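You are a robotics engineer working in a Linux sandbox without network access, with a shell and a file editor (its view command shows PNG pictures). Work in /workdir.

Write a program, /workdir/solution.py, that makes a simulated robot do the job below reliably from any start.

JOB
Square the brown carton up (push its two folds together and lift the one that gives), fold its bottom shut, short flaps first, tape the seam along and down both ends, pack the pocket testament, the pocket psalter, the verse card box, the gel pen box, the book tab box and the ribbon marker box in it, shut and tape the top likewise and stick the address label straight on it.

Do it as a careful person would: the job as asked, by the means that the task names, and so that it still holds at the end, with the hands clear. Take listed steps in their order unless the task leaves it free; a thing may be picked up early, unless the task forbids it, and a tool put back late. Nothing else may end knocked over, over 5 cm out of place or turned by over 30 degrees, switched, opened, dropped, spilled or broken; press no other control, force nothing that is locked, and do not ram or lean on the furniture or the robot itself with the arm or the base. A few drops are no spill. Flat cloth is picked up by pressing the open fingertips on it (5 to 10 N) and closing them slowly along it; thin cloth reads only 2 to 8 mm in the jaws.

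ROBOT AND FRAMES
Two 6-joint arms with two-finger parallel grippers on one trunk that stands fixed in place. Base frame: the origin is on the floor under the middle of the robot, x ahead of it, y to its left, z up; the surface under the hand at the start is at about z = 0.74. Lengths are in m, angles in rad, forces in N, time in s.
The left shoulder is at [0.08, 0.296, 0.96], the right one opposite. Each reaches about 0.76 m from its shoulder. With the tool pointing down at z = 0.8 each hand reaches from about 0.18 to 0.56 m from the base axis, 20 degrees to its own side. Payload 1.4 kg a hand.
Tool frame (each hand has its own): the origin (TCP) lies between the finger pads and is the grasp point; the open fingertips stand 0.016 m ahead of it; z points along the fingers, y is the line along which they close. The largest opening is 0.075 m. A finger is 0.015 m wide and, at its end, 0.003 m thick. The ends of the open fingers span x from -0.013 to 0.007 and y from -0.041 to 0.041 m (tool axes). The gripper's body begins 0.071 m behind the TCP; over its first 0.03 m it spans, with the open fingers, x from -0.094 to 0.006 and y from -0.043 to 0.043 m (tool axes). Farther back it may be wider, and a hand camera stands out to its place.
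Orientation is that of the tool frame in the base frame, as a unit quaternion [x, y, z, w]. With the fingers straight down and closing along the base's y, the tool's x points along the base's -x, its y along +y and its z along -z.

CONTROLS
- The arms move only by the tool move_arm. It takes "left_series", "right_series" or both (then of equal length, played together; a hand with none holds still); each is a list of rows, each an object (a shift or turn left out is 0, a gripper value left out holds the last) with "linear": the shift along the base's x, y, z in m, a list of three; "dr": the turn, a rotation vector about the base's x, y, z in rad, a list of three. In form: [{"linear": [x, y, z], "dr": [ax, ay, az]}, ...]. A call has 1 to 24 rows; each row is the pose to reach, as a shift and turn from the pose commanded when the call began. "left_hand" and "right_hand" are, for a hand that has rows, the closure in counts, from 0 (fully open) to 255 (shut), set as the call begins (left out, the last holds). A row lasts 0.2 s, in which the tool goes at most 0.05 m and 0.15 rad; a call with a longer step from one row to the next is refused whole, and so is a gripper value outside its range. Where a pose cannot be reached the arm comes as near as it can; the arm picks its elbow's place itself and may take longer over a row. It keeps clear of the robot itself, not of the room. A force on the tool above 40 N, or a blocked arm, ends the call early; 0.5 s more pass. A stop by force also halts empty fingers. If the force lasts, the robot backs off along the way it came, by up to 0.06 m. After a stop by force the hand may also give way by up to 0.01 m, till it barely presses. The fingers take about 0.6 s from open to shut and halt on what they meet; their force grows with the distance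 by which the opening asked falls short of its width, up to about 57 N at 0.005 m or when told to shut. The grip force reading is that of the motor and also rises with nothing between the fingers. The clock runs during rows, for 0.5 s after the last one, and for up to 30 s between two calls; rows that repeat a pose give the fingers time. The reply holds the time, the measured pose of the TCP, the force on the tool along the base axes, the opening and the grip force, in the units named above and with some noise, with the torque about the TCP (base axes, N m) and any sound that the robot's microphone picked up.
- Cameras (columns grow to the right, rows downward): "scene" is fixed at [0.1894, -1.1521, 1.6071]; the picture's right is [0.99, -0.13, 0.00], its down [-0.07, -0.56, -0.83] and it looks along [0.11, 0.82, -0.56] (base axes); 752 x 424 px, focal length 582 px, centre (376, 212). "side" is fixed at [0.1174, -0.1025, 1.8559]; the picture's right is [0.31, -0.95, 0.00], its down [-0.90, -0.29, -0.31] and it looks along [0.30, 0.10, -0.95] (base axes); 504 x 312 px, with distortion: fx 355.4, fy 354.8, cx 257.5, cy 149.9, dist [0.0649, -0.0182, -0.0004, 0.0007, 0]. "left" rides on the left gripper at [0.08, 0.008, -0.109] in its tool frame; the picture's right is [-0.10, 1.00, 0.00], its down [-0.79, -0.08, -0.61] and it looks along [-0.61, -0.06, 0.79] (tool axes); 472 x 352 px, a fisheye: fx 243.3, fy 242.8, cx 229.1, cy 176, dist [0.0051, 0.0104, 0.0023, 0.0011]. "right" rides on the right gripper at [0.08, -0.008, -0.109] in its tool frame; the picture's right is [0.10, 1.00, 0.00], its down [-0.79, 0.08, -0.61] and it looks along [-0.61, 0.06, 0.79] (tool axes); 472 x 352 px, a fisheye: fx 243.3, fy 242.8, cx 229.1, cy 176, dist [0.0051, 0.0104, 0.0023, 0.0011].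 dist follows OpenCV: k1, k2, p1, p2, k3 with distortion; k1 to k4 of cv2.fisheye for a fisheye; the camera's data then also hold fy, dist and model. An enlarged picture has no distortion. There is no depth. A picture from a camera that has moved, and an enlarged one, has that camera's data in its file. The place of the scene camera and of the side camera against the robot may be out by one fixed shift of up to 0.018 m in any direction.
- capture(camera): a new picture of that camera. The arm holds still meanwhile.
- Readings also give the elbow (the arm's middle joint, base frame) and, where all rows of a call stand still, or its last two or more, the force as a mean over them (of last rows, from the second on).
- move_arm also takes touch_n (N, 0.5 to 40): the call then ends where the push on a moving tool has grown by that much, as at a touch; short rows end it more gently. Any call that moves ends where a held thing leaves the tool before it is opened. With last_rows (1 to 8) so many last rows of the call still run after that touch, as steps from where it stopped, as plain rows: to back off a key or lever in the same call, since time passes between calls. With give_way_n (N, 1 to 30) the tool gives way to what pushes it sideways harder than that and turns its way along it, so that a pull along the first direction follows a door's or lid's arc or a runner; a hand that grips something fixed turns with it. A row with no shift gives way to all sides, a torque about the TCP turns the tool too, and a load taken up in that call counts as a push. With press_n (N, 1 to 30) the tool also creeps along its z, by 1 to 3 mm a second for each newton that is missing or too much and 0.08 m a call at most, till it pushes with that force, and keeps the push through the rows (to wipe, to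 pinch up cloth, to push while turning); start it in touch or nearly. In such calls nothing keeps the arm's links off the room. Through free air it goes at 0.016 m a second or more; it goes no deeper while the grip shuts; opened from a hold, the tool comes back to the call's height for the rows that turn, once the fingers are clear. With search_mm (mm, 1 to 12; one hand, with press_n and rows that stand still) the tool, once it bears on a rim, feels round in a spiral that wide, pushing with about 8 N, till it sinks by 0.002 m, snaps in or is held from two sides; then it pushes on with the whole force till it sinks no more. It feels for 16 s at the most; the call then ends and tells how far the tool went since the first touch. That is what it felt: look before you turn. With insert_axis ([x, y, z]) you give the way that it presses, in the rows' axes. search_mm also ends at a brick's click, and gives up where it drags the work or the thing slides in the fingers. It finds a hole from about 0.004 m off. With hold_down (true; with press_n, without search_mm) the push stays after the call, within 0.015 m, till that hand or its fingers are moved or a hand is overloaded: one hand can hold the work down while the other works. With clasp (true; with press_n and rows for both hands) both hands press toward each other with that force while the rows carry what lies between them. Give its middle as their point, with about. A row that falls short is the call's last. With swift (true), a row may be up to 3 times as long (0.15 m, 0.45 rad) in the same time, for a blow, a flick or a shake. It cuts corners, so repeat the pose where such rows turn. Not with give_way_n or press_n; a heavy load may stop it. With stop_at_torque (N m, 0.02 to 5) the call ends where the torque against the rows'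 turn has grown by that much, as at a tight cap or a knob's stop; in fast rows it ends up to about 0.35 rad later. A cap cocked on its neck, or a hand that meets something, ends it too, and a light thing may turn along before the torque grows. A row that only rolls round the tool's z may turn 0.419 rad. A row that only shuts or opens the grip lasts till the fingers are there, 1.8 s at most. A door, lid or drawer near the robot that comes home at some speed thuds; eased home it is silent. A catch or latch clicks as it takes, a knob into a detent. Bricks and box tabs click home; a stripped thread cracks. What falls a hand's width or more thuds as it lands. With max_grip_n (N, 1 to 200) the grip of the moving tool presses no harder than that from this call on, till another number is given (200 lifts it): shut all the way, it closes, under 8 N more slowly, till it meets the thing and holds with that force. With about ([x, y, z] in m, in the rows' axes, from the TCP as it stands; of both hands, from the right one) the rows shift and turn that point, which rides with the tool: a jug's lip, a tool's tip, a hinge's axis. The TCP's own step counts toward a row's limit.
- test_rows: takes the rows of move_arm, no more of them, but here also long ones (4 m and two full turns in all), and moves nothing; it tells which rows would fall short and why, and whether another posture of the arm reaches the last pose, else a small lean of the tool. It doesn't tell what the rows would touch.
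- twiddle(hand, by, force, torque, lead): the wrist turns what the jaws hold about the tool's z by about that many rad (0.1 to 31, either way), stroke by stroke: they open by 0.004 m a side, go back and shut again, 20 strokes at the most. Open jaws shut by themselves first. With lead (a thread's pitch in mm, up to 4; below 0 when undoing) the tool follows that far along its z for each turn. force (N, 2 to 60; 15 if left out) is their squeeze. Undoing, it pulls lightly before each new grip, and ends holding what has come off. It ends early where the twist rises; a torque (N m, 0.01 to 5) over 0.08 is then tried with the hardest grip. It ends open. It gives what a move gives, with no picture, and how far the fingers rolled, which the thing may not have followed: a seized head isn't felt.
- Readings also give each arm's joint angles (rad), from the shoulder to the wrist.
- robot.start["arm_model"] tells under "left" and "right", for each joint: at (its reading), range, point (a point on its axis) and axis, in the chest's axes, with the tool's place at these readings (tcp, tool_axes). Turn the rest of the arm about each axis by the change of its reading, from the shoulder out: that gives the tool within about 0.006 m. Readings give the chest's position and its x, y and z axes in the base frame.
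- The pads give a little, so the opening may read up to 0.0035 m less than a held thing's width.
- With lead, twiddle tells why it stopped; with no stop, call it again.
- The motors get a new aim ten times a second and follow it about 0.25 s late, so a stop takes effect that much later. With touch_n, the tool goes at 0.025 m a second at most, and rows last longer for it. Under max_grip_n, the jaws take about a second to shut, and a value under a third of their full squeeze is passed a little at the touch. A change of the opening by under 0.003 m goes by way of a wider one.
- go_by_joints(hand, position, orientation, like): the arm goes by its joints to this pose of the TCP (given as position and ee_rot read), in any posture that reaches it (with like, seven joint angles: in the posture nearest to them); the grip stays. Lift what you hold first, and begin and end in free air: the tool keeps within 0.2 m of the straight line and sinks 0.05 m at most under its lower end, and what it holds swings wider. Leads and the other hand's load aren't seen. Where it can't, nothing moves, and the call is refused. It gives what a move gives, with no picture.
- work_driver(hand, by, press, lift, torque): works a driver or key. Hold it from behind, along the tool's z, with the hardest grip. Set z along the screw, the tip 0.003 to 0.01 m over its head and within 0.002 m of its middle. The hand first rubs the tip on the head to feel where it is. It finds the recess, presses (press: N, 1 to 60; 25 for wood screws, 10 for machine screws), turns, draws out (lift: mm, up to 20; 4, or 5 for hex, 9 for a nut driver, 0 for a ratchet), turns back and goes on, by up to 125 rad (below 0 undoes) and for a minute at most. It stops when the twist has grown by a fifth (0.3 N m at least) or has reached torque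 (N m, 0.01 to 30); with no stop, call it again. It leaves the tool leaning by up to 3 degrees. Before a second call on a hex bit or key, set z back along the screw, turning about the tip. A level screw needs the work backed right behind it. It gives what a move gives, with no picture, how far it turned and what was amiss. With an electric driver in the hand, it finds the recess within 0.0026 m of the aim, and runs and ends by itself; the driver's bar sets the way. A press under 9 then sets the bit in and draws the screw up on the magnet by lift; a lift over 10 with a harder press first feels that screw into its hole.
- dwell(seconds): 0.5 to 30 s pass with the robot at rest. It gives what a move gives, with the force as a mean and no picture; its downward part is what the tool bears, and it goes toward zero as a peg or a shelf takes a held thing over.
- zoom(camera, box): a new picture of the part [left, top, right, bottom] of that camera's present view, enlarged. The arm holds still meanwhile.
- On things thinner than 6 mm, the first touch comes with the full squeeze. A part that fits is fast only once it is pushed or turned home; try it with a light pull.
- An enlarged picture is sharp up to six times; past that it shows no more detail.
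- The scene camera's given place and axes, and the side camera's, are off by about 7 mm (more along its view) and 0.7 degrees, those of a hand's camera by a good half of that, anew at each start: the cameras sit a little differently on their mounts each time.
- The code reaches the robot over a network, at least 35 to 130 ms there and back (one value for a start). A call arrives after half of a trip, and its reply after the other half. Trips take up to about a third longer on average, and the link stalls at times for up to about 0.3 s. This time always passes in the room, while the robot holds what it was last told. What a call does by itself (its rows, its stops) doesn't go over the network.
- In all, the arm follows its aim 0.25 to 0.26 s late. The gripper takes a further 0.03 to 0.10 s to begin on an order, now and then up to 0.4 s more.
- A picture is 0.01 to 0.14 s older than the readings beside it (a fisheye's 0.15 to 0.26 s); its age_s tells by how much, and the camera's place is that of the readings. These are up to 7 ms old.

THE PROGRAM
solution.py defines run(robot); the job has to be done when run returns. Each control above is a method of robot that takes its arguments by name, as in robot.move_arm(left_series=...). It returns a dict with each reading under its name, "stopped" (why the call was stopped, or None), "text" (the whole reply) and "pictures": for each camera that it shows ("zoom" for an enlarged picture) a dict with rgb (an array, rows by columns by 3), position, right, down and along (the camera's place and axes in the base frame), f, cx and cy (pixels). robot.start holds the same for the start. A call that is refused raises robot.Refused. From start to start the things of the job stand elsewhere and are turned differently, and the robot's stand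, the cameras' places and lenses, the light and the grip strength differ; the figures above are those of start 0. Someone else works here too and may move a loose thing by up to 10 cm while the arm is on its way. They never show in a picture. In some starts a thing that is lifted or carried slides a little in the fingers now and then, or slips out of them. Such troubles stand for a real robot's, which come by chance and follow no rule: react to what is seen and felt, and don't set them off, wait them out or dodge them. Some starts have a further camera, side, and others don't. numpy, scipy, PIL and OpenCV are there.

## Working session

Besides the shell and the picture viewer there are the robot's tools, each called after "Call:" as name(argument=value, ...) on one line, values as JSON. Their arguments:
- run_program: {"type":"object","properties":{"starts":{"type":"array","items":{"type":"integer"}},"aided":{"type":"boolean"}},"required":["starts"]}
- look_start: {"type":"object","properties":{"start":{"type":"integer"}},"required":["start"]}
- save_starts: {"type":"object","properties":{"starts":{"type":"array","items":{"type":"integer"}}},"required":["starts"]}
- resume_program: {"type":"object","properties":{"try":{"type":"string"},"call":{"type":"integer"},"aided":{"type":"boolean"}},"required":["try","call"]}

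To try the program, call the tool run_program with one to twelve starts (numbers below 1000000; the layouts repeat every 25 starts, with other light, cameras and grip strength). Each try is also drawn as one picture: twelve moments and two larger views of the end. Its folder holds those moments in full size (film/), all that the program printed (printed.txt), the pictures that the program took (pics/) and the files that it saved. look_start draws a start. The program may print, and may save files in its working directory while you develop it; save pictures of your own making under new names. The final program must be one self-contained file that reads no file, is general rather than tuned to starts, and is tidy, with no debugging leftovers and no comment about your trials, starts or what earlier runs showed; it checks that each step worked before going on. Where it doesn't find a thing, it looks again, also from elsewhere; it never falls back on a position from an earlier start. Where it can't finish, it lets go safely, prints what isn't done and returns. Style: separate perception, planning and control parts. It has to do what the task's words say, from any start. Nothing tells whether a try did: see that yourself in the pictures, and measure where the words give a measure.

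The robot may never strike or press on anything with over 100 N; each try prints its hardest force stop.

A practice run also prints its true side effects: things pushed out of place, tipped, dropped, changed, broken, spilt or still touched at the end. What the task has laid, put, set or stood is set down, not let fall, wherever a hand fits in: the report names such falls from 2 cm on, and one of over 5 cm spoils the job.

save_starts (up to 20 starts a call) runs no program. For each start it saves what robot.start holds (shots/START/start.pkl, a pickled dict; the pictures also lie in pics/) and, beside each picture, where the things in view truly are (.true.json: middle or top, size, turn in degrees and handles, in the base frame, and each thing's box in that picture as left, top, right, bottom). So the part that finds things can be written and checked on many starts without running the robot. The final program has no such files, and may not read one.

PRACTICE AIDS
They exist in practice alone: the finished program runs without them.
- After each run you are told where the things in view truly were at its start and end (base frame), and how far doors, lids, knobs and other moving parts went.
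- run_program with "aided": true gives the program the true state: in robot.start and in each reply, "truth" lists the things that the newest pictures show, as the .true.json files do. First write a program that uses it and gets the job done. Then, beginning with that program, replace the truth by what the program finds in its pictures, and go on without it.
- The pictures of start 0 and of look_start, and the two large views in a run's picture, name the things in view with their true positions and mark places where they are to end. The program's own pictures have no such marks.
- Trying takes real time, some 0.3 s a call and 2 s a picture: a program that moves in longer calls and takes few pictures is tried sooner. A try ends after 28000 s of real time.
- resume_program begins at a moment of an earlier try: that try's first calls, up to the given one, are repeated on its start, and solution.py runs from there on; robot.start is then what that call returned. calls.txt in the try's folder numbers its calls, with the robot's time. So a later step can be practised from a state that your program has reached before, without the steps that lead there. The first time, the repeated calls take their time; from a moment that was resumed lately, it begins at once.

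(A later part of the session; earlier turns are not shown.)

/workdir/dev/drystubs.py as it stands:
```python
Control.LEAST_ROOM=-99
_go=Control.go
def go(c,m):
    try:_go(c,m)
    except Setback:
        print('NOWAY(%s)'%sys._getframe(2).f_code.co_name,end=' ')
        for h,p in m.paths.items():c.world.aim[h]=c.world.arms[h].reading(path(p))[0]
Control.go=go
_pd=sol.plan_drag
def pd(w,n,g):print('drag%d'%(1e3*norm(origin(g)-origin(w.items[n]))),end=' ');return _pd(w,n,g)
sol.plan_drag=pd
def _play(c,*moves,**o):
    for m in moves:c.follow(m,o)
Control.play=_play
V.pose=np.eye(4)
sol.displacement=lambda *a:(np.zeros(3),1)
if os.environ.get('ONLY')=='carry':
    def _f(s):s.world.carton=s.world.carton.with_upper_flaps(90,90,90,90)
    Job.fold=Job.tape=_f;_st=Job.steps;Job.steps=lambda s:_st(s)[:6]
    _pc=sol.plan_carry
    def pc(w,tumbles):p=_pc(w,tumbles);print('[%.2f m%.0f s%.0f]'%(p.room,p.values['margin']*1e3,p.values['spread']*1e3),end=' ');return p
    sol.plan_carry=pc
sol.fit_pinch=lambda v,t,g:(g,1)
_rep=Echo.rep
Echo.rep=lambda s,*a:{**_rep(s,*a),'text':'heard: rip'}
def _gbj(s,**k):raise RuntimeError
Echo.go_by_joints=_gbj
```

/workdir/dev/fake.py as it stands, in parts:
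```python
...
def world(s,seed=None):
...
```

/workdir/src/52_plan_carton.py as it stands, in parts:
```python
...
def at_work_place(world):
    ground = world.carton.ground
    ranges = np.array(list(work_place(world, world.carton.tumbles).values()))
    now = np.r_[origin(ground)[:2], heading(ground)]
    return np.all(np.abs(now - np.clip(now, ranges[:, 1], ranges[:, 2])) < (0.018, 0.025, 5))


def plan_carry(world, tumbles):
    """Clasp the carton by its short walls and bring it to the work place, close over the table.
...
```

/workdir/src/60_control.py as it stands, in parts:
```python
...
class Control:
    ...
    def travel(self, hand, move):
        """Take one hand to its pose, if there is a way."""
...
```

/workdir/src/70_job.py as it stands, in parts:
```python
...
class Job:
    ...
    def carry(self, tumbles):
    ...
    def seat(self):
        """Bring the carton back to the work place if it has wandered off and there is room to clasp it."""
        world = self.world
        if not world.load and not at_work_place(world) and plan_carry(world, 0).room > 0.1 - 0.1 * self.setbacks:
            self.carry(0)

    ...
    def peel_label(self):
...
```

```bash
cd /workdir; tools/ed <<'E'
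sub('70','''            if self.setbacks:
                self.seat()
            self.peel_label()''','''            self.seat(leeway=2)
            self.peel_label()''')
cut('70','    def seat(self)','    def fold','''    def seat(self, leeway=1):
        """Bring the carton back to the work place if it has wandered off and there is room to clasp it."""
        if self.world.load or at_work_place(self.world, leeway):
            return
        if plan_carry(self.world, 0).room > 0.1 - 0.1 * self.setbacks:
            self.carry(0)

''')
sub('52','def at_work_place(world):','def at_work_place(world, leeway):')
sub('52','ranges[:, 2])) < (0.018','ranges[:, 2])) / leeway < (0.018')
E
grep -n "at_work_place\|def \|class " dev/dry.py | head -40; (LIM=0.3 tools/dry 1 | cut -c1-170 | tail -22) & (LIM=0.3 tools/dry 11 | cut -c1-170| tail -12 > /tmp/d11); wait; echo; cat /tmp/d11
```

```text
5:class Echo:
7:    def __init__(s): s.start=pickle.load(open('/workdir/shots/10/start.pkl','rb'));s.t=0;s.name=None
8:    def rep(s,aim={}):
13:    def dwell(s,seconds): s.t+=seconds;return s.rep()
14:    def move_arm(s,**k):
20:class V:
21:    def disregard(s,x):return s
22:class Blind(Scout):
24:    def glance(s,*a):s.n+=1;return V()
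25:    def stayed(s,*a):s.n+=len(a[1]);return True
26:    def sights(s,*a):return True
27:    def calibrate(s):
29:    def overview(s,names):s.world.items.update({n:W.items[n] for n in names})
30:    def find_item(s,n):s.control.robot.name=n;Scout.find_item(s,n)
31:def locate(v,model,g,*a):return {gun_solids:W.gun,label_solids:W.feeder if g[2,3]<.82 else g}.get(model,g),1
35:def tune(self,build,*a,**k):
1 [0.411 0.121] drag60 label3.out:r.joint=-0.25 BABAAB

11 [0.487 0.12 ] ABABABmv: cannot stat '/workdir/dev/sol.py.tmp': No such file or directory
```

```bash
cd /workdir; tools/sol "tries=3"; cat solution.py
```

```text
import sys; sys.path.insert(0,'/workdir/dev')
import rig
def run(robot): rig.run(robot,tries=3)
```

Call:
run_program(starts=[426,428,430,431,434,436,439,440,442,444,447,449], aided=true)

```text
start 426: the program ran to its end; ended at 1531 s after 697 calls; force stops 0; side effects: none; picture: runs/099_start426/film.png
truly, at the start (base frame, m): pocket testament middle [0.297, 0.305, 0.752], turned -87.0 degrees; brown carton inside top [0.367, 0.129, 0.818], turned -100.0 degrees; pocket psalter middle [0.307, 0.424, 0.749], turned 6.0 degrees; verse card box middle [0.419, 0.305, 0.752], turned -92.0 degrees; gel pen box middle [0.519, 0.345, 0.751], turned 179.0 degrees; book tab box middle [0.392, 0.42, 0.75], turned 166.0 degrees; ribbon marker box middle [0.605, 0.354, 0.75], turned 163.0 degrees; address label middle [0.335, -0.375, 0.815], turned -90.0 degrees; brown carton back bottom flap middle [0.297, -0.011, 0.751], turned to 0.0 degrees (shut 90.0, open 0.0); brown carton right bottom flap middle [0.295, -0.046, 0.744], turned to -0.0 degrees (shut 90.0, open 0.0); brown carton front bottom flap middle [0.324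, 0.136, 0.742], turned to 0.0 degrees (shut 90.0, open 0.0); brown carton back wall middle [0.385, -0.027, 0.751], turned to 178.0 degrees (shut 90.0, open 0.0); brown carton left bottom flap middle [0.334, 0.17, 0.748], turned to 0.0 degrees (shut 90.0, open 0.0); brown carton right wall middle [0.379, -0.062, 0.744], turned to 2.0 degrees (shut 90.0, open 0.0); brown carton left wall middle [0.417, 0.155, 0.748], turned to 2.0 degrees (shut 90.0, open 0.0); brown carton back top flap middle [0.472, -0.042, 0.751], turned to 0.0 degrees (shut 90.0, open 0.0)
truly, at the end (base frame, m): brown carton middle [0.495, 0.05, 0.792], turned -89.0 degrees; pocket testament middle [0.391, -0.011, 0.801], turned -178.0 degrees; brown carton inside top [0.418, 0.048, 0.748], turned -89.0 degrees; pocket psalter middle [0.392, -0.014, 0.756], turned -178.0 degrees; verse card box middle [0.392, -0.012, 0.777], turned -178.0 degrees; gel pen box middle [0.453, 0.017, 0.758], turned 2.0 degrees; book tab box middle [0.455, -0.013, 0.799], turned 2.0 degrees; ribbon marker box middle [0.457, -0.009, 0.779], turned 2.0 degrees; address label middle [0.377, 0.048, 0.845], turned 1.0 degrees; brown carton right top flap middle [0.419, -0.029, 0.839], turned to 90.0 degrees (shut 90.0, open 0.0); brown carton back top flap middle [0.38, 0.041, 0.843], turned to 90.3 degrees (shut 90.0, open 0.0); brown carton left top flap middle [0.418, 0.118, 0.838], turned to 91.4 degrees (shut 90.0, open 0.0); brown carton right wall middle [0.421, -0.067, 0.792], turned to 87.6 degrees (shut 90.0, open 0.0); brown carton back wall middle [0.341, 0.04, 0.792], turned to 92.4 degrees (shut 90.0, open 0.0); brown carton front top flap middle [0.457, 0.049, 0.843], turned to 90.1 degrees (shut 90.0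, open 0.0); brown carton left wall middle [0.415, 0.157, 0.792], turned to 87.6 degrees (shut 90.0, open 0.0)
truly, parts that move: brown carton back bottom flap turns from 90 (shut) to 0 (open) degrees: 0 at the start, 0 to 90.4 on the way, 90 at the end; brown carton right bottom flap turns from 90 (shut) to 0 (open) degrees: -0 at the start, -0 to 155.6 on the way, 89.7 at the end; brown carton front bottom flap turns from 90 (shut) to 0 (open) degrees: 0 at the start, 0 to 90.4 on the way, 90 at the end; brown carton back wall turns from 90 (shut) to 0 (open) degrees: 178 at the start, 45 to 178 on the way, 92.4 at the end; brown carton left bottom flap turns from 90 (shut) to 0 (open) degrees: 0 at the start, 0 to 156.6 on the way, 89.7 at the end; brown carton right wall turns from 90 (shut) to 0 (open) degrees: 2 at the start, 2 to 135 on the way, 87.6 at the end; brown carton left wall turns from 90 (shut) to 0 (open) degrees: 2 at the start, 2 to 135 on the way, 87.6 at the end; brown carton back top flap turns from 90 (shut) to 0 (open) degrees: 0 at the start, 0 to 90.8 on the way, 90.3 at the end

start 428: the program ran to its end; ended at 1571 s after 704 calls; force stops 0; side effects: none; picture: runs/099_start428/film.png
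truly, at the start (base frame, m): brown carton middle [0.32, -0.058, 0.742], turned -87.0 degrees; pocket testament middle [0.248, 0.171, 0.752], turned 7.0 degrees; brown carton inside top [0.276, -0.06, 0.818], turned -87.0 degrees; pocket psalter middle [0.243, 0.303, 0.749], turned -29.0 degrees; verse card box middle [0.373, 0.131, 0.752], turned -111.0 degrees; gel pen box middle [0.478, 0.249, 0.751], turned -177.0 degrees; book tab box middle [0.366, 0.241, 0.75], turned 45.0 degrees; ribbon marker box middle [0.595, 0.188, 0.75], turned 12.0 degrees; address label middle [0.255, -0.53, 0.815], turned -88.0 degrees; brown carton back wall middle [0.329, -0.207, 0.751], turned to 178.0 degrees (shut 90.0, open 0.0); brown carton back bottom flap middle [0.24, -0.212, 0.751], turned to 0.0 degrees (shut 90.0, open 0.0); brown carton left wall middle [0.318, -0.023, 0.748], turned to 2.0 degrees (shut 90.0, open 0.0); brown carton front bottom flap middle [0.232, -0.063, 0.742], turned to 0.0 degrees (shut 90.0, open 0.0); brown carton right wall middle [0.331, -0.242, 0.744], turned to 2.0 degrees (shut 90.0, open 0.0); brown carton left bottom flap middle [0.233, -0.028, 0.748], turned to 0.0 degrees (shut 90.0, open 0.0); brown carton back top flap middle [0.418, -0.202, 0.751], turned to 0.0 degrees (shut 90.0, open 0.0)
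truly, at the end (base frame, m): brown carton middle [0.457, -0.061, 0.792], turned -93.0 degrees; pocket testament middle [0.343, -0.115, 0.759], turned -1.0 degrees; brown carton inside top [0.38, -0.058, 0.748], turned -93.0 degrees; pocket psalter middle [0.344, -0.119, 0.78], turned 179.0 degrees; verse card box middle [0.345, -0.117, 0.801], turned 177.0 degrees; gel pen box middle [0.413, -0.088, 0.758], turned 179.0 degrees; book tab box middle [0.412, -0.119, 0.799], turned -2.0 degrees; ribbon marker box middle [0.418, -0.113, 0.779], turned 2.0 degrees; address label middle [0.418, -0.058, 0.845], turned -3.0 degrees; brown carton right top flap middle [0.376, -0.133, 0.839], turned to 89.9 degrees (shut 90.0, open 0.0); brown carton left top flap middle [0.384, 0.014, 0.839], turned to 89.9 degrees (shut 90.0, open 0.0); brown carton back top flap middle [0.341, -0.061, 0.843], turned to 89.7 degrees (shut 90.0, open 0.0); brown carton right wall middle [0.375, -0.172, 0.792], turned to 88.1 degrees (shut 90.0, open 0.0); brown carton left wall middle [0.385, 0.052, 0.792], turned to 88.1 degrees (shut 90.0, open 0.0); brown carton back wall middle [0.303, -0.059, 0.792], turned to 91.9 degrees (shut 90.0, open 0.0); brown carton front top flap middle [0.419, -0.059, 0.843], turned to 90.2 degrees (shut 90.0, open 0.0)
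truly, parts that move: brown carton back wall turns from 90 (shut) to 0 (open) degrees: 178 at the start, 45 to 178 on the way, 91.9 at the end; brown carton back bottom flap turns from 90 (shut) to 0 (open) degrees: 0 at the start, 0 to 90.4 on the way, 90 at the end; brown carton left wall turns from 90 (shut) to 0 (open) degrees: 2 at the start, 2 to 107.4 on the way, 88.1 at the end; brown carton front bottom flap turns from 90 (shut) to 0 (open) degrees: 0 at the start, 0 to 90.3 on the way, 90 at the end; brown carton right wall turns from 90 (shut) to 0 (open) degrees: 2 at the start, 2 to 135.1 on the way, 88.1 at the end; brown carton left bottom flap turns from 90 (shut) to 0 (open) degrees: 0 at the start, 0 to 147.2 on the way, 89.7 at the end; brown carton back top flap turns from 90 (shut) to 0 (open) degrees: 0 at the start, 0 to 90.9 on the way, 89.7 at the end; brown carton right bottom flap turns from 90 (shut) to 0 (open) degrees: -0 at the start, -0 to 151.6 on the way, 89.7 at the end

start 430: the program ran to its end; ended at 1613 s after 734 calls; force stops 0; side effects: none; picture: runs/099_start430/film.png
truly, at the start (base frame, m): brown carton middle [0.386, -0.017, 0.742], turned -73.0 degrees; pocket testament middle [0.305, 0.236, 0.752], turned 109.0 degrees; brown carton inside top [0.344, -0.03, 0.818], turned -73.0 degrees; pocket psalter middle [0.368, 0.346, 0.749], turned 87.0 degrees; verse card box middle [0.472, 0.22, 0.752], turned 89.0 degrees; gel pen box middle [0.569, 0.245, 0.751], turned 179.0 degrees; book tab box middle [0.476, 0.352, 0.75], turned -49.0 degrees; ribbon marker box middle [0.678, 0.293, 0.75], turned -34.0 degrees; address label middle [0.355, -0.492, 0.815], turned -87.0 degrees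; brown carton left bottom flap middle [0.295, -0.008, 0.748], turned to 0.0 degrees (shut 90.0, open 0.0); brown carton front bottom flap middle [0.301, -0.043, 0.742], turned to 0.0 degrees (shut 90.0, open 0.0); brown carton left wall middle [0.376, 0.017, 0.748], turned to 2.0 degrees (shut 90.0, open 0.0); brown carton back bottom flap middle [0.346, -0.186, 0.751], turned to 0.0 degrees (shut 90.0, open 0.0); brown carton back wall middle [0.431, -0.16, 0.751], turned to 178.0 degrees (shut 90.0, open 0.0); brown carton left top flap middle [0.457, 0.042, 0.748], turned to 0.0 degrees (shut 90.0, open 0.0); brown carton front top flap middle [0.471, 0.009, 0.742], turned to 0.0 degrees (shut 90.0, open 0.0)
truly, at the end (base frame, m): brown carton middle [0.496, -0.032, 0.792], turned -93.0 degrees; pocket testament middle [0.385, -0.088, 0.759], turned -2.0 degrees; brown carton inside top [0.419, -0.028, 0.748], turned -93.0 degrees; pocket psalter middle [0.387, -0.088, 0.78], turned -2.0 degrees; verse card box middle [0.386, -0.086, 0.801], turned -2.0 degrees; gel pen box middle [0.451, -0.057, 0.758], turned 177.0 degrees; book tab box middle [0.451, -0.092, 0.799], turned 178.0 degrees; ribbon marker box middle [0.453, -0.082, 0.779], turned 177.0 degrees; address label middle [0.38, -0.026, 0.845], turned -3.0 degrees; brown carton right top flap middle [0.414, -0.105, 0.839], turned to 90.0 degrees (shut 90.0, open 0.0); brown carton back top flap middle [0.38, -0.032, 0.843], turned to 90.3 degrees (shut 90.0, open 0.0); brown carton left top flap middle [0.425, 0.042, 0.838], turned to 91.2 degrees (shut 90.0, open 0.0); brown carton right wall middle [0.413, -0.143, 0.792], turned to 87.5 degrees (shut 90.0, open 0.0); brown carton back wall middle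 [0.342, -0.03, 0.792], turned to 92.5 degrees (shut 90.0, open 0.0); brown carton left wall middle [0.425, 0.081, 0.792], turned to 87.5 degrees (shut 90.0, open 0.0); brown carton front top flap middle [0.458, -0.03, 0.843], turned to 90.2 degrees (shut 90.0, open 0.0)
truly, parts that move: brown carton left bottom flap turns from 90 (shut) to 0 (open) degrees: 0 at the start, 0 to 150.9 on the way, 89.7 at the end; brown carton front bottom flap turns from 90 (shut) to 0 (open) degrees: 0 at the start, 0 to 90.4 on the way, 90 at the end; brown carton left wall turns from 90 (shut) to 0 (open) degrees: 2 at the start, 2 to 135.1 on the way, 87.5 at the end; brown carton back bottom flap turns from 90 (shut) to 0 (open) degrees: 0 at the start, 0 to 90.4 on the way, 90 at the end; brown carton back wall turns from 90 (shut) to 0 (open) degrees: 178 at the start, 45 to 178 on the way, 92.5 at the end; brown carton left top flap turns from 90 (shut) to 0 (open) degrees: 0 at the start, 0 to 154.2 on the way, 91.2 at the end; brown carton front top flap turns from 90 (shut) to 0 (open) degrees: 0 at the start, -3.5 to 90.4 on the way, 90.2 at the end; brown carton back top flap turns from 90 (shut) to 0 (open) degrees: 0 at the start, 0 to 90.8 on the way, 90.3 at the end

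start 431: the program ran to its end; ended at 1614 s after 733 calls; force stops 0; side effects: none; picture: runs/099_start431/film.png
truly, at the start (base frame, m): brown carton middle [0.382, 0.036, 0.742], turned -86.0 degrees; pocket testament middle [0.256, 0.208, 0.752], turned 32.0 degrees; brown carton inside top [0.337, 0.033, 0.818], turned -86.0 degrees; pocket psalter middle [0.297, 0.327, 0.749], turned 157.0 degrees; verse card box middle [0.419, 0.257, 0.752], turned 18.0 degrees; gel pen box middle [0.518, 0.281, 0.751], turned 179.0 degrees; book tab box middle [0.412, 0.364, 0.75], turned 25.0 degrees; ribbon marker box middle [0.662, 0.195, 0.75], turned 94.0 degrees; address label middle [0.369, -0.478, 0.815], turned -94.0 degrees; brown carton front bottom flap middle [0.293, 0.03, 0.742], turned to 0.0 degrees (shut 90.0, open 0.0); brown carton left bottom flap middle [0.295, 0.066, 0.748], turned to 0.0 degrees (shut 90.0, open 0.0); brown carton back bottom flap middle [0.303, -0.119, 0.751], turned to 0.0 degrees (shut 90.0, open 0.0); brown carton left wall middle [0.379, 0.071, 0.748], turned to 2.0 degrees (shut 90.0, open 0.0); brown carton right bottom flap middle [0.309, -0.154, 0.744], turned to -0.0 degrees (shut 90.0, open 0.0); brown carton back wall middle [0.391, -0.113, 0.751], turned to 178.0 degrees (shut 90.0, open 0.0); brown carton right wall middle [0.394, -0.149, 0.744], turned to 2.0 degrees (shut 90.0, open 0.0)
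truly, at the end (base frame, m): brown carton middle [0.483, -0.025, 0.792], turned -87.0 degrees; pocket testament middle [0.38, -0.081, 0.759], turned 3.0 degrees; brown carton inside top [0.407, -0.03, 0.748], turned -87.0 degrees; pocket psalter middle [0.379, -0.087, 0.78], turned 4.0 degrees; verse card box middle [0.378, -0.089, 0.801], turned 4.0 degrees; gel pen box middle [0.442, -0.056, 0.758], turned -175.0 degrees; book tab box middle [0.442, -0.089, 0.799], turned 4.0 degrees; ribbon marker box middle [0.446, -0.083, 0.779], turned 4.0 degrees; address label middle [0.366, -0.034, 0.845], turned 3.0 degrees; brown carton right top flap middle [0.411, -0.102, 0.839], turned to 90.0 degrees (shut 90.0, open 0.0); brown carton left top flap middle [0.401, 0.045, 0.839], turned to 90.0 degrees (shut 90.0, open 0.0); brown carton back top flap middle [0.368, -0.029, 0.843], turned to 90.3 degrees (shut 90.0, open 0.0); brown carton right wall middle [0.413, -0.14, 0.792], turned to 90.9 degrees (shut 90.0, open 0.0); brown carton left wall middle [0.4, 0.083, 0.792], turned to 90.9 degrees (shut 90.0, open 0.0); brown carton back wall middle [0.33, -0.032, 0.792], turned to 89.1 degrees (shut 90.0, open 0.0); brown carton front top flap middle [0.445, -0.027, 0.843], turned to 90.2 degrees (shut 90.0, open 0.0)
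truly, parts that move: brown carton front bottom flap turns from 90 (shut) to 0 (open) degrees: 0 at the start, 0 to 90.5 on the way, 90 at the end; brown carton left bottom flap turns from 90 (shut) to 0 (open) degrees: 0 at the start, 0 to 153.3 on the way, 89.7 at the end; brown carton back bottom flap turns from 90 (shut) to 0 (open) degrees: 0 at the start, 0 to 90.5 on the way, 90 at the end; brown carton left wall turns from 90 (shut) to 0 (open) degrees: 2 at the start, 2 to 135.1 on the way, 90.9 at the end; brown carton right bottom flap turns from 90 (shut) to 0 (open) degrees: -0 at the start, -0 to 148.2 on the way, 89.7 at the end; brown carton back wall turns from 90 (shut) to 0 (open) degrees: 178 at the start, 45 to 178 on the way, 89.1 at the end; brown carton right wall turns from 90 (shut) to 0 (open) degrees: 2 at the start, 2 to 135.1 on the way, 90.9 at the end; brown carton left top flap turns from 90 (shut) to 0 (open) degrees: 0 at the start, 0 to 149.6 on the way, 90 at the end

start 434: the program ran to its end; ended at 1576 s after 697 calls; force stops 0; side effects: none; picture: runs/099_start434/film.png
truly, at the start (base frame, m): brown carton middle [0.437, -0.03, 0.742], turned -90.0 degrees; pocket testament middle [0.347, 0.155, 0.752], turned -87.0 degrees; brown carton inside top [0.392, -0.03, 0.818], turned -90.0 degrees; pocket psalter middle [0.396, 0.263, 0.749], turned -89.0 degrees; verse card box middle [0.469, 0.155, 0.752], turned -92.0 degrees; gel pen box middle [0.616, 0.302, 0.751], turned 99.0 degrees; book tab box middle [0.522, 0.223, 0.75], turned 103.0 degrees; ribbon marker box middle [0.612, 0.196, 0.75], turned 160.0 degrees; address label middle [0.385, -0.525, 0.815], turned -90.0 degrees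; brown carton back bottom flap middle [0.348, -0.18, 0.751], turned to 0.0 degrees (shut 90.0, open 0.0); brown carton front bottom flap middle [0.348, -0.03, 0.742], turned to 0.0 degrees (shut 90.0, open 0.0); brown carton left bottom flap middle [0.352, 0.005, 0.748], turned to 0.0 degrees (shut 90.0, open 0.0); brown carton right bottom flap middle [0.352, -0.215, 0.744], turned to -0.0 degrees (shut 90.0, open 0.0); brown carton left wall middle [0.437, 0.005, 0.748], turned to 2.0 degrees (shut 90.0, open 0.0); brown carton back wall middle [0.437, -0.18, 0.751], turned to 178.0 degrees (shut 90.0, open 0.0); brown carton left top flap middle [0.522, 0.005, 0.748], turned to 0.0 degrees (shut 90.0, open 0.0)
truly, at the end (base frame, m): brown carton middle [0.517, -0.062, 0.792], turned -90.0 degrees; pocket testament middle [0.408, -0.122, 0.759], turned -178.0 degrees; brown carton inside top [0.44, -0.062, 0.748], turned -90.0 degrees; pocket psalter middle [0.41, -0.122, 0.78], turned -179.0 degrees; verse card box middle [0.408, -0.119, 0.801], turned -178.0 degrees; gel pen box middle [0.476, -0.1, 0.758], turned 1.0 degrees; book tab box middle [0.474, -0.123, 0.799], turned 1.0 degrees; ribbon marker box middle [0.476, -0.116, 0.779], turned 1.0 degrees; address label middle [0.401, -0.062, 0.845], turned 0.0 degrees; brown carton right top flap middle [0.44, -0.138, 0.839], turned to 90.0 degrees (shut 90.0, open 0.0); brown carton left top flap middle [0.44, 0.01, 0.839], turned to 90.0 degrees (shut 90.0, open 0.0); brown carton back top flap middle [0.401, -0.066, 0.843], turned to 90.3 degrees (shut 90.0, open 0.0); brown carton right wall middle [0.441, -0.176, 0.792], turned to 88.6 degrees (shut 90.0, open 0.0); brown carton left wall middle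 [0.439, 0.048, 0.792], turned to 88.6 degrees (shut 90.0, open 0.0); brown carton back wall middle [0.363, -0.066, 0.792], turned to 91.4 degrees (shut 90.0, open 0.0); brown carton front top flap middle [0.479, -0.062, 0.843], turned to 90.2 degrees (shut 90.0, open 0.0)
truly, parts that move: brown carton back bottom flap turns from 90 (shut) to 0 (open) degrees: 0 at the start, 0 to 90.5 on the way, 90 at the end; brown carton front bottom flap turns from 90 (shut) to 0 (open) degrees: 0 at the start, 0 to 90.5 on the way, 90 at the end; brown carton left bottom flap turns from 90 (shut) to 0 (open) degrees: 0 at the start, 0 to 157 on the way, 89.8 at the end; brown carton right bottom flap turns from 90 (shut) to 0 (open) degrees: -0 at the start, -0 to 155.1 on the way, 89.7 at the end; brown carton left wall turns from 90 (shut) to 0 (open) degrees: 2 at the start, 2 to 114.4 on the way, 88.6 at the end; brown carton back wall turns from 90 (shut) to 0 (open) degrees: 178 at the start, 45 to 178 on the way, 91.4 at the end; brown carton left top flap turns from 90 (shut) to 0 (open) degrees: 0 at the start, 0 to 152 on the way, 90 at the end; brown carton right wall turns from 90 (shut) to 0 (open) degrees: 2 at the start, 2 to 135.1 on the way, 88.6 at the end

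start 436: the program ran to its end; ended at 1571 s after 728 calls; force stops 0; side effects: none; picture: runs/099_start436/film.png
truly, at the start (base frame, m): pocket testament middle [0.4, 0.324, 0.752], turned 95.0 degrees; brown carton inside top [0.442, 0.12, 0.818], turned -90.0 degrees; pocket psalter middle [0.359, 0.419, 0.749], turned -61.0 degrees; verse card box middle [0.519, 0.305, 0.752], turned -92.0 degrees; gel pen box middle [0.66, 0.439, 0.751], turned 104.0 degrees; book tab box middle [0.534, 0.433, 0.75], turned -29.0 degrees; ribbon marker box middle [0.699, 0.314, 0.75], turned -58.0 degrees; address label middle [0.435, -0.375, 0.815], turned -90.0 degrees; brown carton back bottom flap middle [0.398, -0.03, 0.751], turned to 0.0 degrees (shut 90.0, open 0.0); brown carton right bottom flap middle [0.402, -0.065, 0.744], turned to -0.0 degrees (shut 90.0, open 0.0); brown carton front bottom flap middle [0.398, 0.12, 0.742], turned to 0.0 degrees (shut 90.0, open 0.0); brown carton back wall middle [0.487, -0.03, 0.751], turned to 178.0 degrees (shut 90.0, open 0.0); brown carton right wall middle [0.487, -0.065, 0.744], turned to 2.0 degrees (shut 90.0, open 0.0); brown carton left bottom flap middle [0.402, 0.155, 0.748], turned to 0.0 degrees (shut 90.0, open 0.0); brown carton left wall middle [0.487, 0.155, 0.748], turned to 2.0 degrees (shut 90.0, open 0.0); brown carton back top flap middle [0.576, -0.03, 0.751], turned to 0.0 degrees (shut 90.0, open 0.0)
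truly, at the end (base frame, m): brown carton middle [0.523, 0.027, 0.792], turned -91.0 degrees; pocket testament middle [0.41, -0.031, 0.759], turned 4.0 degrees; brown carton inside top [0.446, 0.028, 0.748], turned -91.0 degrees; pocket psalter middle [0.42, -0.037, 0.78], turned -180.0 degrees; verse card box middle [0.414, -0.037, 0.801], turned 179.0 degrees; gel pen box middle [0.478, -0.012, 0.758], turned 1.0 degrees; book tab box middle [0.48, -0.038, 0.799], turned 179.0 degrees; ribbon marker box middle [0.483, -0.029, 0.779], turned 180.0 degrees; address label middle [0.407, 0.03, 0.845], turned 0.0 degrees; brown carton right top flap middle [0.443, -0.049, 0.839], turned to 90.0 degrees (shut 90.0, open 0.0); brown carton back top flap middle [0.408, 0.023, 0.843], turned to 90.3 degrees (shut 90.0, open 0.0); brown carton left top flap middle [0.449, 0.099, 0.838], turned to 92.3 degrees (shut 90.0, open 0.0); brown carton right wall middle [0.444, -0.087, 0.792], turned to 87.6 degrees (shut 90.0, open 0.0); brown carton back wall middle [0.369, 0.023, 0.792], turned to 92.4 degrees (shut 90.0, open 0.0); brown carton front top flap middle [0.485, 0.027, 0.843], turned to 90.2 degrees (shut 90.0, open 0.0); brown carton left wall middle [0.448, 0.137, 0.792], turned to 87.6 degrees (shut 90.0, open 0.0)
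truly, parts that move: brown carton back bottom flap turns from 90 (shut) to 0 (open) degrees: 0 at the start, 0 to 90.4 on the way, 90 at the end; brown carton right bottom flap turns from 90 (shut) to 0 (open) degrees: -0 at the start, -0 to 153.2 on the way, 89.7 at the end; brown carton front bottom flap turns from 90 (shut) to 0 (open) degrees: 0 at the start, 0 to 90.4 on the way, 90 at the end; brown carton back wall turns from 90 (shut) to 0 (open) degrees: 178 at the start, 45 to 178 on the way, 92.4 at the end; brown carton right wall turns from 90 (shut) to 0 (open) degrees: 2 at the start, 2 to 135 on the way, 87.6 at the end; brown carton left bottom flap turns from 90 (shut) to 0 (open) degrees: 0 at the start, 0 to 156.3 on the way, 89.7 at the end; brown carton left wall turns from 90 (shut) to 0 (open) degrees: 2 at the start, 2 to 108.8 on the way, 87.6 at the end; brown carton back top flap turns from 90 (shut) to 0 (open) degrees: 0 at the start, 0 to 90.8 on the way, 90.3 at the end

start 439: the program ran to its end; ended at 1596 s after 726 calls; force stops 0; side effects: none; picture: runs/099_start439/film.png
truly, at the start (base frame, m): brown carton middle [0.349, 0.066, 0.742], turned -89.0 degrees; pocket testament middle [0.318, 0.26, 0.752], turned -9.0 degrees; brown carton inside top [0.305, 0.065, 0.818], turned -89.0 degrees; pocket psalter middle [0.246, 0.383, 0.749], turned -146.0 degrees; verse card box middle [0.417, 0.258, 0.752], turned -95.0 degrees; gel pen box middle [0.513, 0.332, 0.751], turned 5.0 degrees; book tab box middle [0.4, 0.357, 0.75], turned 11.0 degrees; ribbon marker box middle [0.616, 0.334, 0.75], turned 20.0 degrees; address label middle [0.358, -0.441, 0.815], turned -85.0 degrees; brown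 carton back bottom flap middle [0.264, -0.086, 0.751], turned to 0.0 degrees (shut 90.0, open 0.0); brown carton front bottom flap middle [0.26, 0.064, 0.742], turned to 0.0 degrees (shut 90.0, open 0.0); brown carton back wall middle [0.353, -0.084, 0.751], turned to 178.0 degrees (shut 90.0, open 0.0); brown carton left bottom flap middle [0.263, 0.099, 0.748], turned to 0.0 degrees (shut 90.0, open 0.0); brown carton right bottom flap middle [0.269, -0.121, 0.744], turned to -0.0 degrees (shut 90.0, open 0.0); brown carton left wall middle [0.348, 0.101, 0.748], turned to 2.0 degrees (shut 90.0, open 0.0); brown carton right wall middle [0.354, -0.119, 0.744], turned to 2.0 degrees (shut 90.0, open 0.0)
truly, at the end (base frame, m): brown carton middle [0.492, -0.057, 0.792], turned -81.0 degrees; pocket testament middle [0.394, -0.132, 0.759], turned 10.0 degrees; brown carton inside top [0.416, -0.069, 0.748], turned -81.0 degrees; pocket psalter middle [0.394, -0.127, 0.78], turned -171.0 degrees; verse card box middle [0.394, -0.128, 0.801], turned -171.0 degrees; gel pen box middle [0.459, -0.1, 0.758], turned 9.0 degrees; book tab box middle [0.459, -0.131, 0.799], turned 9.0 degrees; ribbon marker box middle [0.465, -0.12, 0.779], turned 9.0 degrees; address label middle [0.375, -0.073, 0.845], turned 9.0 degrees; brown carton left top flap middle [0.405, 0.003, 0.838], turned to 91.4 degrees (shut 90.0, open 0.0); brown carton right top flap middle [0.427, -0.143, 0.839], turned to 90.0 degrees (shut 90.0, open 0.0); brown carton back top flap middle [0.378, -0.077, 0.843], turned to 90.3 degrees (shut 90.0, open 0.0); brown carton left wall middle [0.399, 0.04, 0.792], turned to 88.9 degrees (shut 90.0, open 0.0); brown carton back wall middle [0.34, -0.083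, 0.792], turned to 91.1 degrees (shut 90.0, open 0.0); brown carton right wall middle [0.433, -0.181, 0.792], turned to 88.9 degrees (shut 90.0, open 0.0); brown carton front top flap middle [0.454, -0.063, 0.843], turned to 90.1 degrees (shut 90.0, open 0.0)
truly, parts that move: brown carton back bottom flap turns from 90 (shut) to 0 (open) degrees: 0 at the start, 0 to 90.5 on the way, 90 at the end; brown carton front bottom flap turns from 90 (shut) to 0 (open) degrees: 0 at the start, 0 to 90.4 on the way, 90 at the end; brown carton back wall turns from 90 (shut) to 0 (open) degrees: 178 at the start, 45 to 178 on the way, 91.1 at the end; brown carton left bottom flap turns from 90 (shut) to 0 (open) degrees: 0 at the start, 0 to 152.1 on the way, 89.7 at the end; brown carton right bottom flap turns from 90 (shut) to 0 (open) degrees: -0 at the start, -0 to 149.4 on the way, 89.7 at the end; brown carton left wall turns from 90 (shut) to 0 (open) degrees: 2 at the start, 2 to 110.2 on the way, 88.9 at the end; brown carton right wall turns from 90 (shut) to 0 (open) degrees: 2 at the start, 2 to 135.1 on the way, 88.9 at the end; brown carton left top flap turns from 90 (shut) to 0 (open) degrees: 0 at the start, 0 to 154.4 on the way, 91.4 at the end

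start 440: the program ran to its end; ended at 1572 s after 734 calls; force stops 0; side effects: none; picture: runs/099_start440/film.png
truly, at the start (base frame, m): brown carton middle [0.37, 0.144, 0.742], turned -103.0 degrees; pocket testament middle [0.282, 0.345, 0.752], turned -15.0 degrees; brown carton inside top [0.326, 0.154, 0.818], turned -103.0 degrees; pocket psalter middle [0.308, 0.447, 0.749], turned 76.0 degrees; verse card box middle [0.415, 0.326, 0.752], turned -105.0 degrees; gel pen box middle [0.522, 0.327, 0.751], turned 174.0 degrees; book tab box middle [0.416, 0.426, 0.75], turned 57.0 degrees; ribbon marker box middle [0.622, 0.36, 0.75], turned 98.0 degrees; address label middle [0.346, -0.389, 0.815], turned -88.0 degrees; brown carton back bottom flap middle [0.249, 0.018, 0.751], turned to 0.0 degrees (shut 90.0, open 0.0); brown carton back wall middle [0.335, -0.002, 0.751], turned to 178.0 degrees (shut 90.0, open 0.0); brown carton right bottom flap middle [0.244, -0.017, 0.744], turned to -0.0 degrees (shut 90.0, open 0.0); brown carton right wall middle [0.327, -0.036, 0.744], turned to 2.0 degrees (shut 90.0, open 0.0); brown carton back top flap middle [0.422, -0.022, 0.751], turned to 0.0 degrees (shut 90.0, open 0.0); brown carton right top flap middle [0.41, -0.056, 0.744], turned to -0.0 degrees (shut 90.0, open 0.0); brown carton front bottom flap middle [0.283, 0.164, 0.742], turned to 0.0 degrees (shut 90.0, open 0.0)
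truly, at the end (base frame, m): brown carton middle [0.511, 0.043, 0.792], turned -79.0 degrees; pocket testament middle [0.414, -0.013, 0.759], turned -172.0 degrees; brown carton inside top [0.436, 0.029, 0.748], turned -79.0 degrees; pocket psalter middle [0.415, -0.033, 0.78], turned 11.0 degrees; verse card box middle [0.417, -0.037, 0.801], turned -168.0 degrees; gel pen box middle [0.48, 0.004, 0.758], turned 14.0 degrees; book tab box middle [0.481, -0.022, 0.799], turned 12.0 degrees; ribbon marker box middle [0.483, -0.019, 0.779], turned 11.0 degrees; address label middle [0.401, 0.022, 0.845], turned 12.0 degrees; brown carton left top flap middle [0.421, 0.101, 0.839], turned to 90.0 degrees (shut 90.0, open 0.0); brown carton right top flap middle [0.45, -0.043, 0.839], turned to 90.0 degrees (shut 90.0, open 0.0); brown carton back top flap middle [0.397, 0.023, 0.843], turned to 90.3 degrees (shut 90.0, open 0.0); brown carton left wall middle [0.414, 0.139, 0.792], turned to 90.4 degrees (shut 90.0, open 0.0); brown carton right wall middle [0.457, -0.081, 0.792], turned to 90.4 degrees (shut 90.0, open 0.0); brown carton back wall middle [0.36, 0.015, 0.792], turned to 89.6 degrees (shut 90.0, open 0.0); brown carton front top flap middle [0.473, 0.036, 0.843], turned to 90.1 degrees (shut 90.0, open 0.0)
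truly, parts that move: brown carton back bottom flap turns from 90 (shut) to 0 (open) degrees: 0 at the start, 0 to 90.7 on the way, 90 at the end; brown carton back wall turns from 90 (shut) to 0 (open) degrees: 178 at the start, 45 to 178 on the way, 89.6 at the end; brown carton right bottom flap turns from 90 (shut) to 0 (open) degrees: -0 at the start, -0 to 149.2 on the way, 89.7 at the end; brown carton right wall turns from 90 (shut) to 0 (open) degrees: 2 at the start, 2 to 135 on the way, 90.4 at the end; brown carton back top flap turns from 90 (shut) to 0 (open) degrees: 0 at the start, 0 to 90.6 on the way, 90.3 at the end; brown carton right top flap turns from 90 (shut) to 0 (open) degrees: -0 at the start, -1.7 to 109.3 on the way, 90 at the end; brown carton front bottom flap turns from 90 (shut) to 0 (open) degrees: 0 at the start, 0 to 90.7 on the way, 90 at the end; brown carton left bottom flap turns from 90 (shut) to 0 (open) degrees: 0 at the start, 0 to 155.8 on the way, 89.7 at the end

start 442: the program ran to its end; ended at 1703 s after 744 calls; force stops 0; side effects: none; picture: runs/099_start442/film.png
truly, at the start (base frame, m): brown carton middle [0.334, 0.1, 0.742], turned -114.0 degrees; pocket testament middle [0.274, 0.306, 0.752], turned 89.0 degrees; brown carton inside top [0.294, 0.119, 0.818], turned -114.0 degrees; pocket psalter middle [0.213, 0.407, 0.749], turned -82.0 degrees; verse card box middle [0.637, 0.426, 0.752], turned -176.0 degrees; gel pen box middle [0.445, 0.325, 0.751], turned -90.0 degrees; book tab box middle [0.373, 0.423, 0.75], turned -113.0 degrees; ribbon marker box middle [0.523, 0.42, 0.75], turned 150.0 degrees; address label middle [0.414, -0.385, 0.815], turned -97.0 degrees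; brown carton back wall middle [0.273, -0.036, 0.751], turned to 178.0 degrees (shut 90.0, open 0.0); brown carton back bottom flap middle [0.192, 0.0, 0.751], turned to 0.0 degrees (shut 90.0, open 0.0); brown carton front bottom flap middle [0.253, 0.137, 0.742], turned to 0.0 degrees (shut 90.0, open 0.0); brown carton right wall middle [0.258, -0.069, 0.744], turned to 2.0 degrees (shut 90.0, open 0.0); brown carton left wall middle [0.349, 0.132, 0.748], turned to 2.0 degrees (shut 90.0, open 0.0); brown carton left bottom flap middle [0.271, 0.167, 0.748], turned to 0.0 degrees (shut 90.0, open 0.0); brown carton back top flap middle [0.354, -0.073, 0.751], turned to 0.0 degrees (shut 90.0, open 0.0)
truly, at the end (base frame, m): brown carton middle [0.463, 0.027, 0.792], turned -87.0 degrees; pocket testament middle [0.359, -0.038, 0.759], turned 4.0 degrees; brown carton inside top [0.386, 0.022, 0.748], turned -87.0 degrees; pocket psalter middle [0.362, -0.03, 0.78], turned -177.0 degrees; verse card box middle [0.36, -0.036, 0.801], turned 4.0 degrees; gel pen box middle [0.421, -0.013, 0.758], turned -176.0 degrees; book tab box middle [0.422, -0.037, 0.799], turned -177.0 degrees; ribbon marker box middle [0.425, -0.033, 0.779], turned 3.0 degrees; address label middle [0.424, 0.029, 0.845], turned 2.0 degrees; brown carton right top flap middle [0.389, -0.054, 0.839], turned to 89.9 degrees (shut 90.0, open 0.0); brown carton left top flap middle [0.384, 0.093, 0.839], turned to 91.0 degrees (shut 90.0, open 0.0); brown carton back top flap middle [0.348, 0.014, 0.843], turned to 90.0 degrees (shut 90.0, open 0.0); brown carton right wall middle [0.393, -0.092, 0.792], turned to 87.6 degrees (shut 90.0, open 0.0); brown carton left wall middle [0.38,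 0.131, 0.792], turned to 87.6 degrees (shut 90.0, open 0.0); brown carton back wall middle [0.31, 0.012, 0.792], turned to 92.4 degrees (shut 90.0, open 0.0); brown carton front top flap middle [0.425, 0.025, 0.843], turned to 90.2 degrees (shut 90.0, open 0.0)
truly, parts that move: brown carton back wall turns from 90 (shut) to 0 (open) degrees: 178 at the start, 45 to 178 on the way, 92.4 at the end; brown carton back bottom flap turns from 90 (shut) to 0 (open) degrees: 0 at the start, 0 to 90.3 on the way, 90.1 at the end; brown carton front bottom flap turns from 90 (shut) to 0 (open) degrees: 0 at the start, 0 to 90.4 on the way, 90 at the end; brown carton right wall turns from 90 (shut) to 0 (open) degrees: 2 at the start, 2 to 135.1 on the way, 87.6 at the end; brown carton left wall turns from 90 (shut) to 0 (open) degrees: 2 at the start, 2 to 135.1 on the way, 87.6 at the end; brown carton left bottom flap turns from 90 (shut) to 0 (open) degrees: 0 at the start, 0 to 150.9 on the way, 89.7 at the end; brown carton back top flap turns from 90 (shut) to 0 (open) degrees: 0 at the start, 0 to 90.8 on the way, 90 at the end; brown carton right top flap turns from 90 (shut) to 0 (open) degrees: -0 at the start, -0 to 109.3 on the way, 89.9 at the end

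start 444: the program ran to its end; ended at 1526 s after 692 calls; force stops 0; side effects: none; picture: runs/099_start444/film.png
truly, at the start (base frame, m): brown carton middle [0.435, 0.059, 0.742], turned -77.0 degrees; pocket testament middle [0.356, 0.24, 0.752], turned 100.0 degrees; brown carton inside top [0.392, 0.048, 0.818], turned -77.0 degrees; pocket psalter middle [0.333, 0.333, 0.749], turned -100.0 degrees; verse card box middle [0.489, 0.28, 0.752], turned -94.0 degrees; gel pen box middle [0.583, 0.328, 0.751], turned 171.0 degrees; book tab box middle [0.461, 0.359, 0.75], turned -78.0 degrees; ribbon marker box middle [0.722, 0.296, 0.75], turned 50.0 degrees; address label middle [0.403, -0.443, 0.815], turned -83.0 degrees; brown carton front bottom flap middle [0.349, 0.038, 0.742], turned to 0.0 degrees (shut 90.0, open 0.0); brown carton left bottom flap middle [0.344, 0.073, 0.748], turned to 0.0 degrees (shut 90.0, open 0.0); brown carton back bottom flap middle [0.383, -0.108, 0.751], turned to 0.0 degrees (shut 90.0, open 0.0); brown carton right bottom flap middle [0.395, -0.141, 0.744], turned to -0.0 degrees (shut 90.0, open 0.0); brown carton left wall middle [0.427, 0.093, 0.748], turned to 2.0 degrees (shut 90.0, open 0.0); brown carton back wall middle [0.47, -0.087, 0.751], turned to 178.0 degrees (shut 90.0, open 0.0); brown carton left top flap middle [0.51, 0.112, 0.748], turned to 0.0 degrees (shut 90.0, open 0.0)
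truly, at the end (base frame, m): brown carton middle [0.485, -0.009, 0.792], turned -95.0 degrees; pocket testament middle [0.373, -0.06, 0.759], turned -4.0 degrees; brown carton inside top [0.408, -0.002, 0.748], turned -95.0 degrees; pocket psalter middle [0.373, -0.06, 0.78], turned 176.0 degrees; verse card box middle [0.371, -0.059, 0.801], turned 176.0 degrees; gel pen box middle [0.44, -0.044, 0.758], turned -4.0 degrees; book tab box middle [0.436, -0.075, 0.799], turned 175.0 degrees; ribbon marker box middle [0.438, -0.061, 0.779], turned -3.0 degrees; address label middle [0.368, 0.004, 0.845], turned -5.0 degrees; brown carton right top flap middle [0.4, -0.079, 0.839], turned to 90.0 degrees (shut 90.0, open 0.0); brown carton back top flap middle [0.369, -0.006, 0.843], turned to 90.3 degrees (shut 90.0, open 0.0); brown carton left top flap middle [0.415, 0.068, 0.839], turned to 90.6 degrees (shut 90.0, open 0.0); brown carton right wall middle [0.399, -0.117, 0.792], turned to 87.5 degrees (shut 90.0, open 0.0); brown carton back wall middle [0.331, -0.002, 0.792], turned to 92.5 degrees (shut 90.0, open 0.0); brown carton front top flap middle [0.447, -0.006, 0.843], turned to 90.2 degrees (shut 90.0, open 0.0); brown carton left wall middle [0.417, 0.106, 0.792], turned to 87.5 degrees (shut 90.0, open 0.0)
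truly, parts that move: brown carton front bottom flap turns from 90 (shut) to 0 (open) degrees: 0 at the start, 0 to 90.4 on the way, 90 at the end; brown carton left bottom flap turns from 90 (shut) to 0 (open) degrees: 0 at the start, 0 to 152 on the way, 89.7 at the end; brown carton back bottom flap turns from 90 (shut) to 0 (open) degrees: 0 at the start, 0 to 90.4 on the way, 90 at the end; brown carton right bottom flap turns from 90 (shut) to 0 (open) degrees: -0 at the start, -0 to 149.4 on the way, 89.7 at the end; brown carton left wall turns from 90 (shut) to 0 (open) degrees: 2 at the start, 2 to 112.3 on the way, 87.5 at the end; brown carton back wall turns from 90 (shut) to 0 (open) degrees: 178 at the start, 45 to 178 on the way, 92.5 at the end; brown carton left top flap turns from 90 (shut) to 0 (open) degrees: 0 at the start, 0 to 153.1 on the way, 90.6 at the end; brown carton front top flap turns from 90 (shut) to 0 (open) degrees: 0 at the start, -2.5 to 90.3 on the way, 90.2 at the end

start 447: the program ran to its end; ended at 801 s after 375 calls; force stops 0; side effects: kit gun is still touched; picture: runs/099_start447/film.png
truly, at the start (base frame, m): brown carton middle [0.498, -0.058, 0.742], turned -90.0 degrees; pocket testament middle [0.441, 0.155, 0.752], turned 123.0 degrees; brown carton inside top [0.453, -0.057, 0.818], turned -90.0 degrees; pocket psalter middle [0.432, 0.267, 0.749], turned -135.0 degrees; verse card box middle [0.568, 0.145, 0.752], turned -108.0 degrees; gel pen box middle [0.666, 0.083, 0.751], turned -176.0 degrees; book tab box middle [0.577, 0.238, 0.75], turned -137.0 degrees; ribbon marker box middle [0.739, 0.265, 0.75], turned -100.0 degrees; address label middle [0.494, -0.53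, 0.815], turned -101.0 degrees; brown carton front bottom flap middle [0.409, -0.057, 0.742], turned to 0.0 degrees (shut 90.0, open 0.0); brown carton left bottom flap middle [0.413, -0.022, 0.748], turned to 0.0 degrees (shut 90.0, open 0.0); brown carton back bottom flap middle [0.407, -0.207, 0.751], turned to 0.0 degrees (shut 90.0, open 0.0); brown carton right bottom flap middle [0.411, -0.242, 0.744], turned to -0.0 degrees (shut 90.0, open 0.0); brown carton left wall middle [0.498, -0.023, 0.748], turned to 2.0 degrees (shut 90.0, open 0.0); brown carton back wall middle [0.496, -0.208, 0.751], turned to 178.0 degrees (shut 90.0, open 0.0); brown carton right wall middle [0.496, -0.243, 0.744], turned to 2.0 degrees (shut 90.0, open 0.0)
truly, at the end (base frame, m): brown carton middle [0.349, -0.284, 0.126], turned -69.0 degrees; pocket testament middle [0.441, 0.155, 0.752], turned 123.0 degrees; brown carton inside top [0.42, -0.256, 0.171], turned -69.0 degrees; pocket psalter middle [0.432, 0.267, 0.749], turned -135.0 degrees; verse card box middle [0.568, 0.145, 0.752], turned -108.0 degrees; gel pen box middle [0.666, 0.083, 0.751], turned -176.0 degrees; book tab box middle [0.577, 0.238, 0.75], turned -137.0 degrees; ribbon marker box middle [0.739, 0.265, 0.75], turned -100.0 degrees; address label middle [0.494, -0.53, 0.815], turned -101.0 degrees; red tape gun middle [0.358, -0.382, 1.089], turned 88.0 degrees; label feeder middle [0.526, -0.536, 0.777], turned -101.0 degrees
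truly, parts that move: brown carton front bottom flap turns from 90 (shut) to 0 (open) degrees: 0 at the start, 0 to 90.4 on the way, 89.5 at the end; brown carton left bottom flap turns from 90 (shut) to 0 (open) degrees: 0 at the start, 0 to 153 on the way, 90.1 at the end; brown carton back bottom flap turns from 90 (shut) to 0 (open) degrees: 0 at the start, 0 to 90.4 on the way, 90.1 at the end; brown carton right bottom flap turns from 90 (shut) to 0 (open) degrees: -0 at the start, -0 to 149.7 on the way, 89.9 at the end; brown carton left wall turns from 90 (shut) to 0 (open) degrees: 2 at the start, 2 to 115.9 on the way, 87.5 at the end; brown carton back wall turns from 90 (shut) to 0 (open) degrees: 178 at the start, 45 to 178 on the way, 92.5 at the end; brown carton right wall turns from 90 (shut) to 0 (open) degrees: 2 at the start, 2 to 135.1 on the way, 87.5 at the end; brown carton back top flap turns from 90 (shut) to 0 (open) degrees: 0 at the start, 0 to 1.5 on the way, 1.5 at the end

start 449: the program ran to its end; ended at 1609 s after 775 calls; force stops 1, the hardest at 45 N; side effects: kit cards was dropped, not set down; pocket psalter was let fall 3 cm into its place; verse card box was let fall 5 cm into its place; picture: runs/099_start449/film.png
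truly, at the start (base frame, m): brown carton middle [0.352, 0.022, 0.742], turned -91.0 degrees; pocket testament middle [0.24, 0.23, 0.752], turned -2.0 degrees; brown carton inside top [0.307, 0.023, 0.818], turned -91.0 degrees; pocket psalter middle [0.219, 0.343, 0.749], turned 179.0 degrees; verse card box middle [0.372, 0.2, 0.752], turned -91.0 degrees; gel pen box middle [0.478, 0.24, 0.751], turned 179.0 degrees; book tab box middle [0.412, 0.3, 0.75], turned 11.0 degrees; ribbon marker box middle [0.607, 0.318, 0.75], turned 78.0 degrees; address label middle [0.305, -0.494, 0.815], turned -93.0 degrees; brown carton back bottom flap middle [0.259, -0.126, 0.751], turned to 0.0 degrees (shut 90.0, open 0.0); brown carton front bottom flap middle [0.263, 0.024, 0.742], turned to 0.0 degrees (shut 90.0, open 0.0); brown carton left bottom flap middle [0.267, 0.059, 0.748], turned to 0.0 degrees (shut 90.0, open 0.0); brown carton back wall middle [0.348, -0.128, 0.751], turned to 178.0 degrees (shut 90.0, open 0.0); brown carton left wall middle [0.352, 0.057, 0.748], turned to 2.0 degrees (shut 90.0, open 0.0); brown carton back top flap middle [0.437, -0.13, 0.751], turned to 0.0 degrees (shut 90.0, open 0.0); brown carton front top flap middle [0.44, 0.02, 0.742], turned to 0.0 degrees (shut 90.0, open 0.0)
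truly, at the end (base frame, m): brown carton middle [0.48, -0.038, 0.792], turned -89.0 degrees; pocket testament middle [0.374, -0.097, 0.759], turned 2.0 degrees; brown carton inside top [0.404, -0.039, 0.748], turned -89.0 degrees; pocket psalter middle [0.37, -0.105, 0.78], turned 2.0 degrees; verse card box middle [0.37, -0.097, 0.801], turned 178.0 degrees; gel pen box middle [0.571, 0.217, 0.751], turned 166.0 degrees; book tab box middle [0.437, -0.105, 0.777], turned 1.0 degrees; ribbon marker box middle [0.438, -0.092, 0.757], turned 1.0 degrees; address label middle [0.301, -0.493, 0.815], turned -91.0 degrees; brown carton right top flap middle [0.404, -0.114, 0.839], turned to 89.9 degrees (shut 90.0, open 0.0); brown carton left top flap middle [0.403, 0.033, 0.839], turned to 89.9 degrees (shut 90.0, open 0.0); brown carton back top flap middle [0.365, -0.043, 0.843], turned to 90.2 degrees (shut 90.0, open 0.0); brown carton right wall middle [0.405, -0.153, 0.792], turned to 88.9 degrees (shut 90.0, open 0.0); brown carton left wall middle [0.402, 0.071, 0.792], turned to 88.9 degrees (shut 90.0, open 0.0); brown carton back wall middle [0.327, -0.043, 0.792], turned to 91.1 degrees (shut 90.0, open 0.0); brown carton front top flap middle [0.442, -0.039, 0.843], turned to 90.2 degrees (shut 90.0, open 0.0)
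truly, parts that move: brown carton back bottom flap turns from 90 (shut) to 0 (open) degrees: 0 at the start, 0 to 90.4 on the way, 90 at the end; brown carton front bottom flap turns from 90 (shut) to 0 (open) degrees: 0 at the start, -0.1 to 90.4 on the way, 90 at the end; brown carton left bottom flap turns from 90 (shut) to 0 (open) degrees: 0 at the start, 0 to 149.1 on the way, 89.7 at the end; brown carton back wall turns from 90 (shut) to 0 (open) degrees: 178 at the start, 45 to 178 on the way, 91.1 at the end; brown carton left wall turns from 90 (shut) to 0 (open) degrees: 2 at the start, 2 to 116.4 on the way, 88.9 at the end; brown carton back top flap turns from 90 (shut) to 0 (open) degrees: 0 at the start, 0 to 91.2 on the way, 90.2 at the end; brown carton front top flap turns from 90 (shut) to 0 (open) degrees: 0 at the start, -4.4 to 90.4 on the way, 90.2 at the end; brown carton right wall turns from 90 (shut) to 0 (open) degrees: 2 at the start, 2 to 135.1 on the way, 88.9 at the end
```

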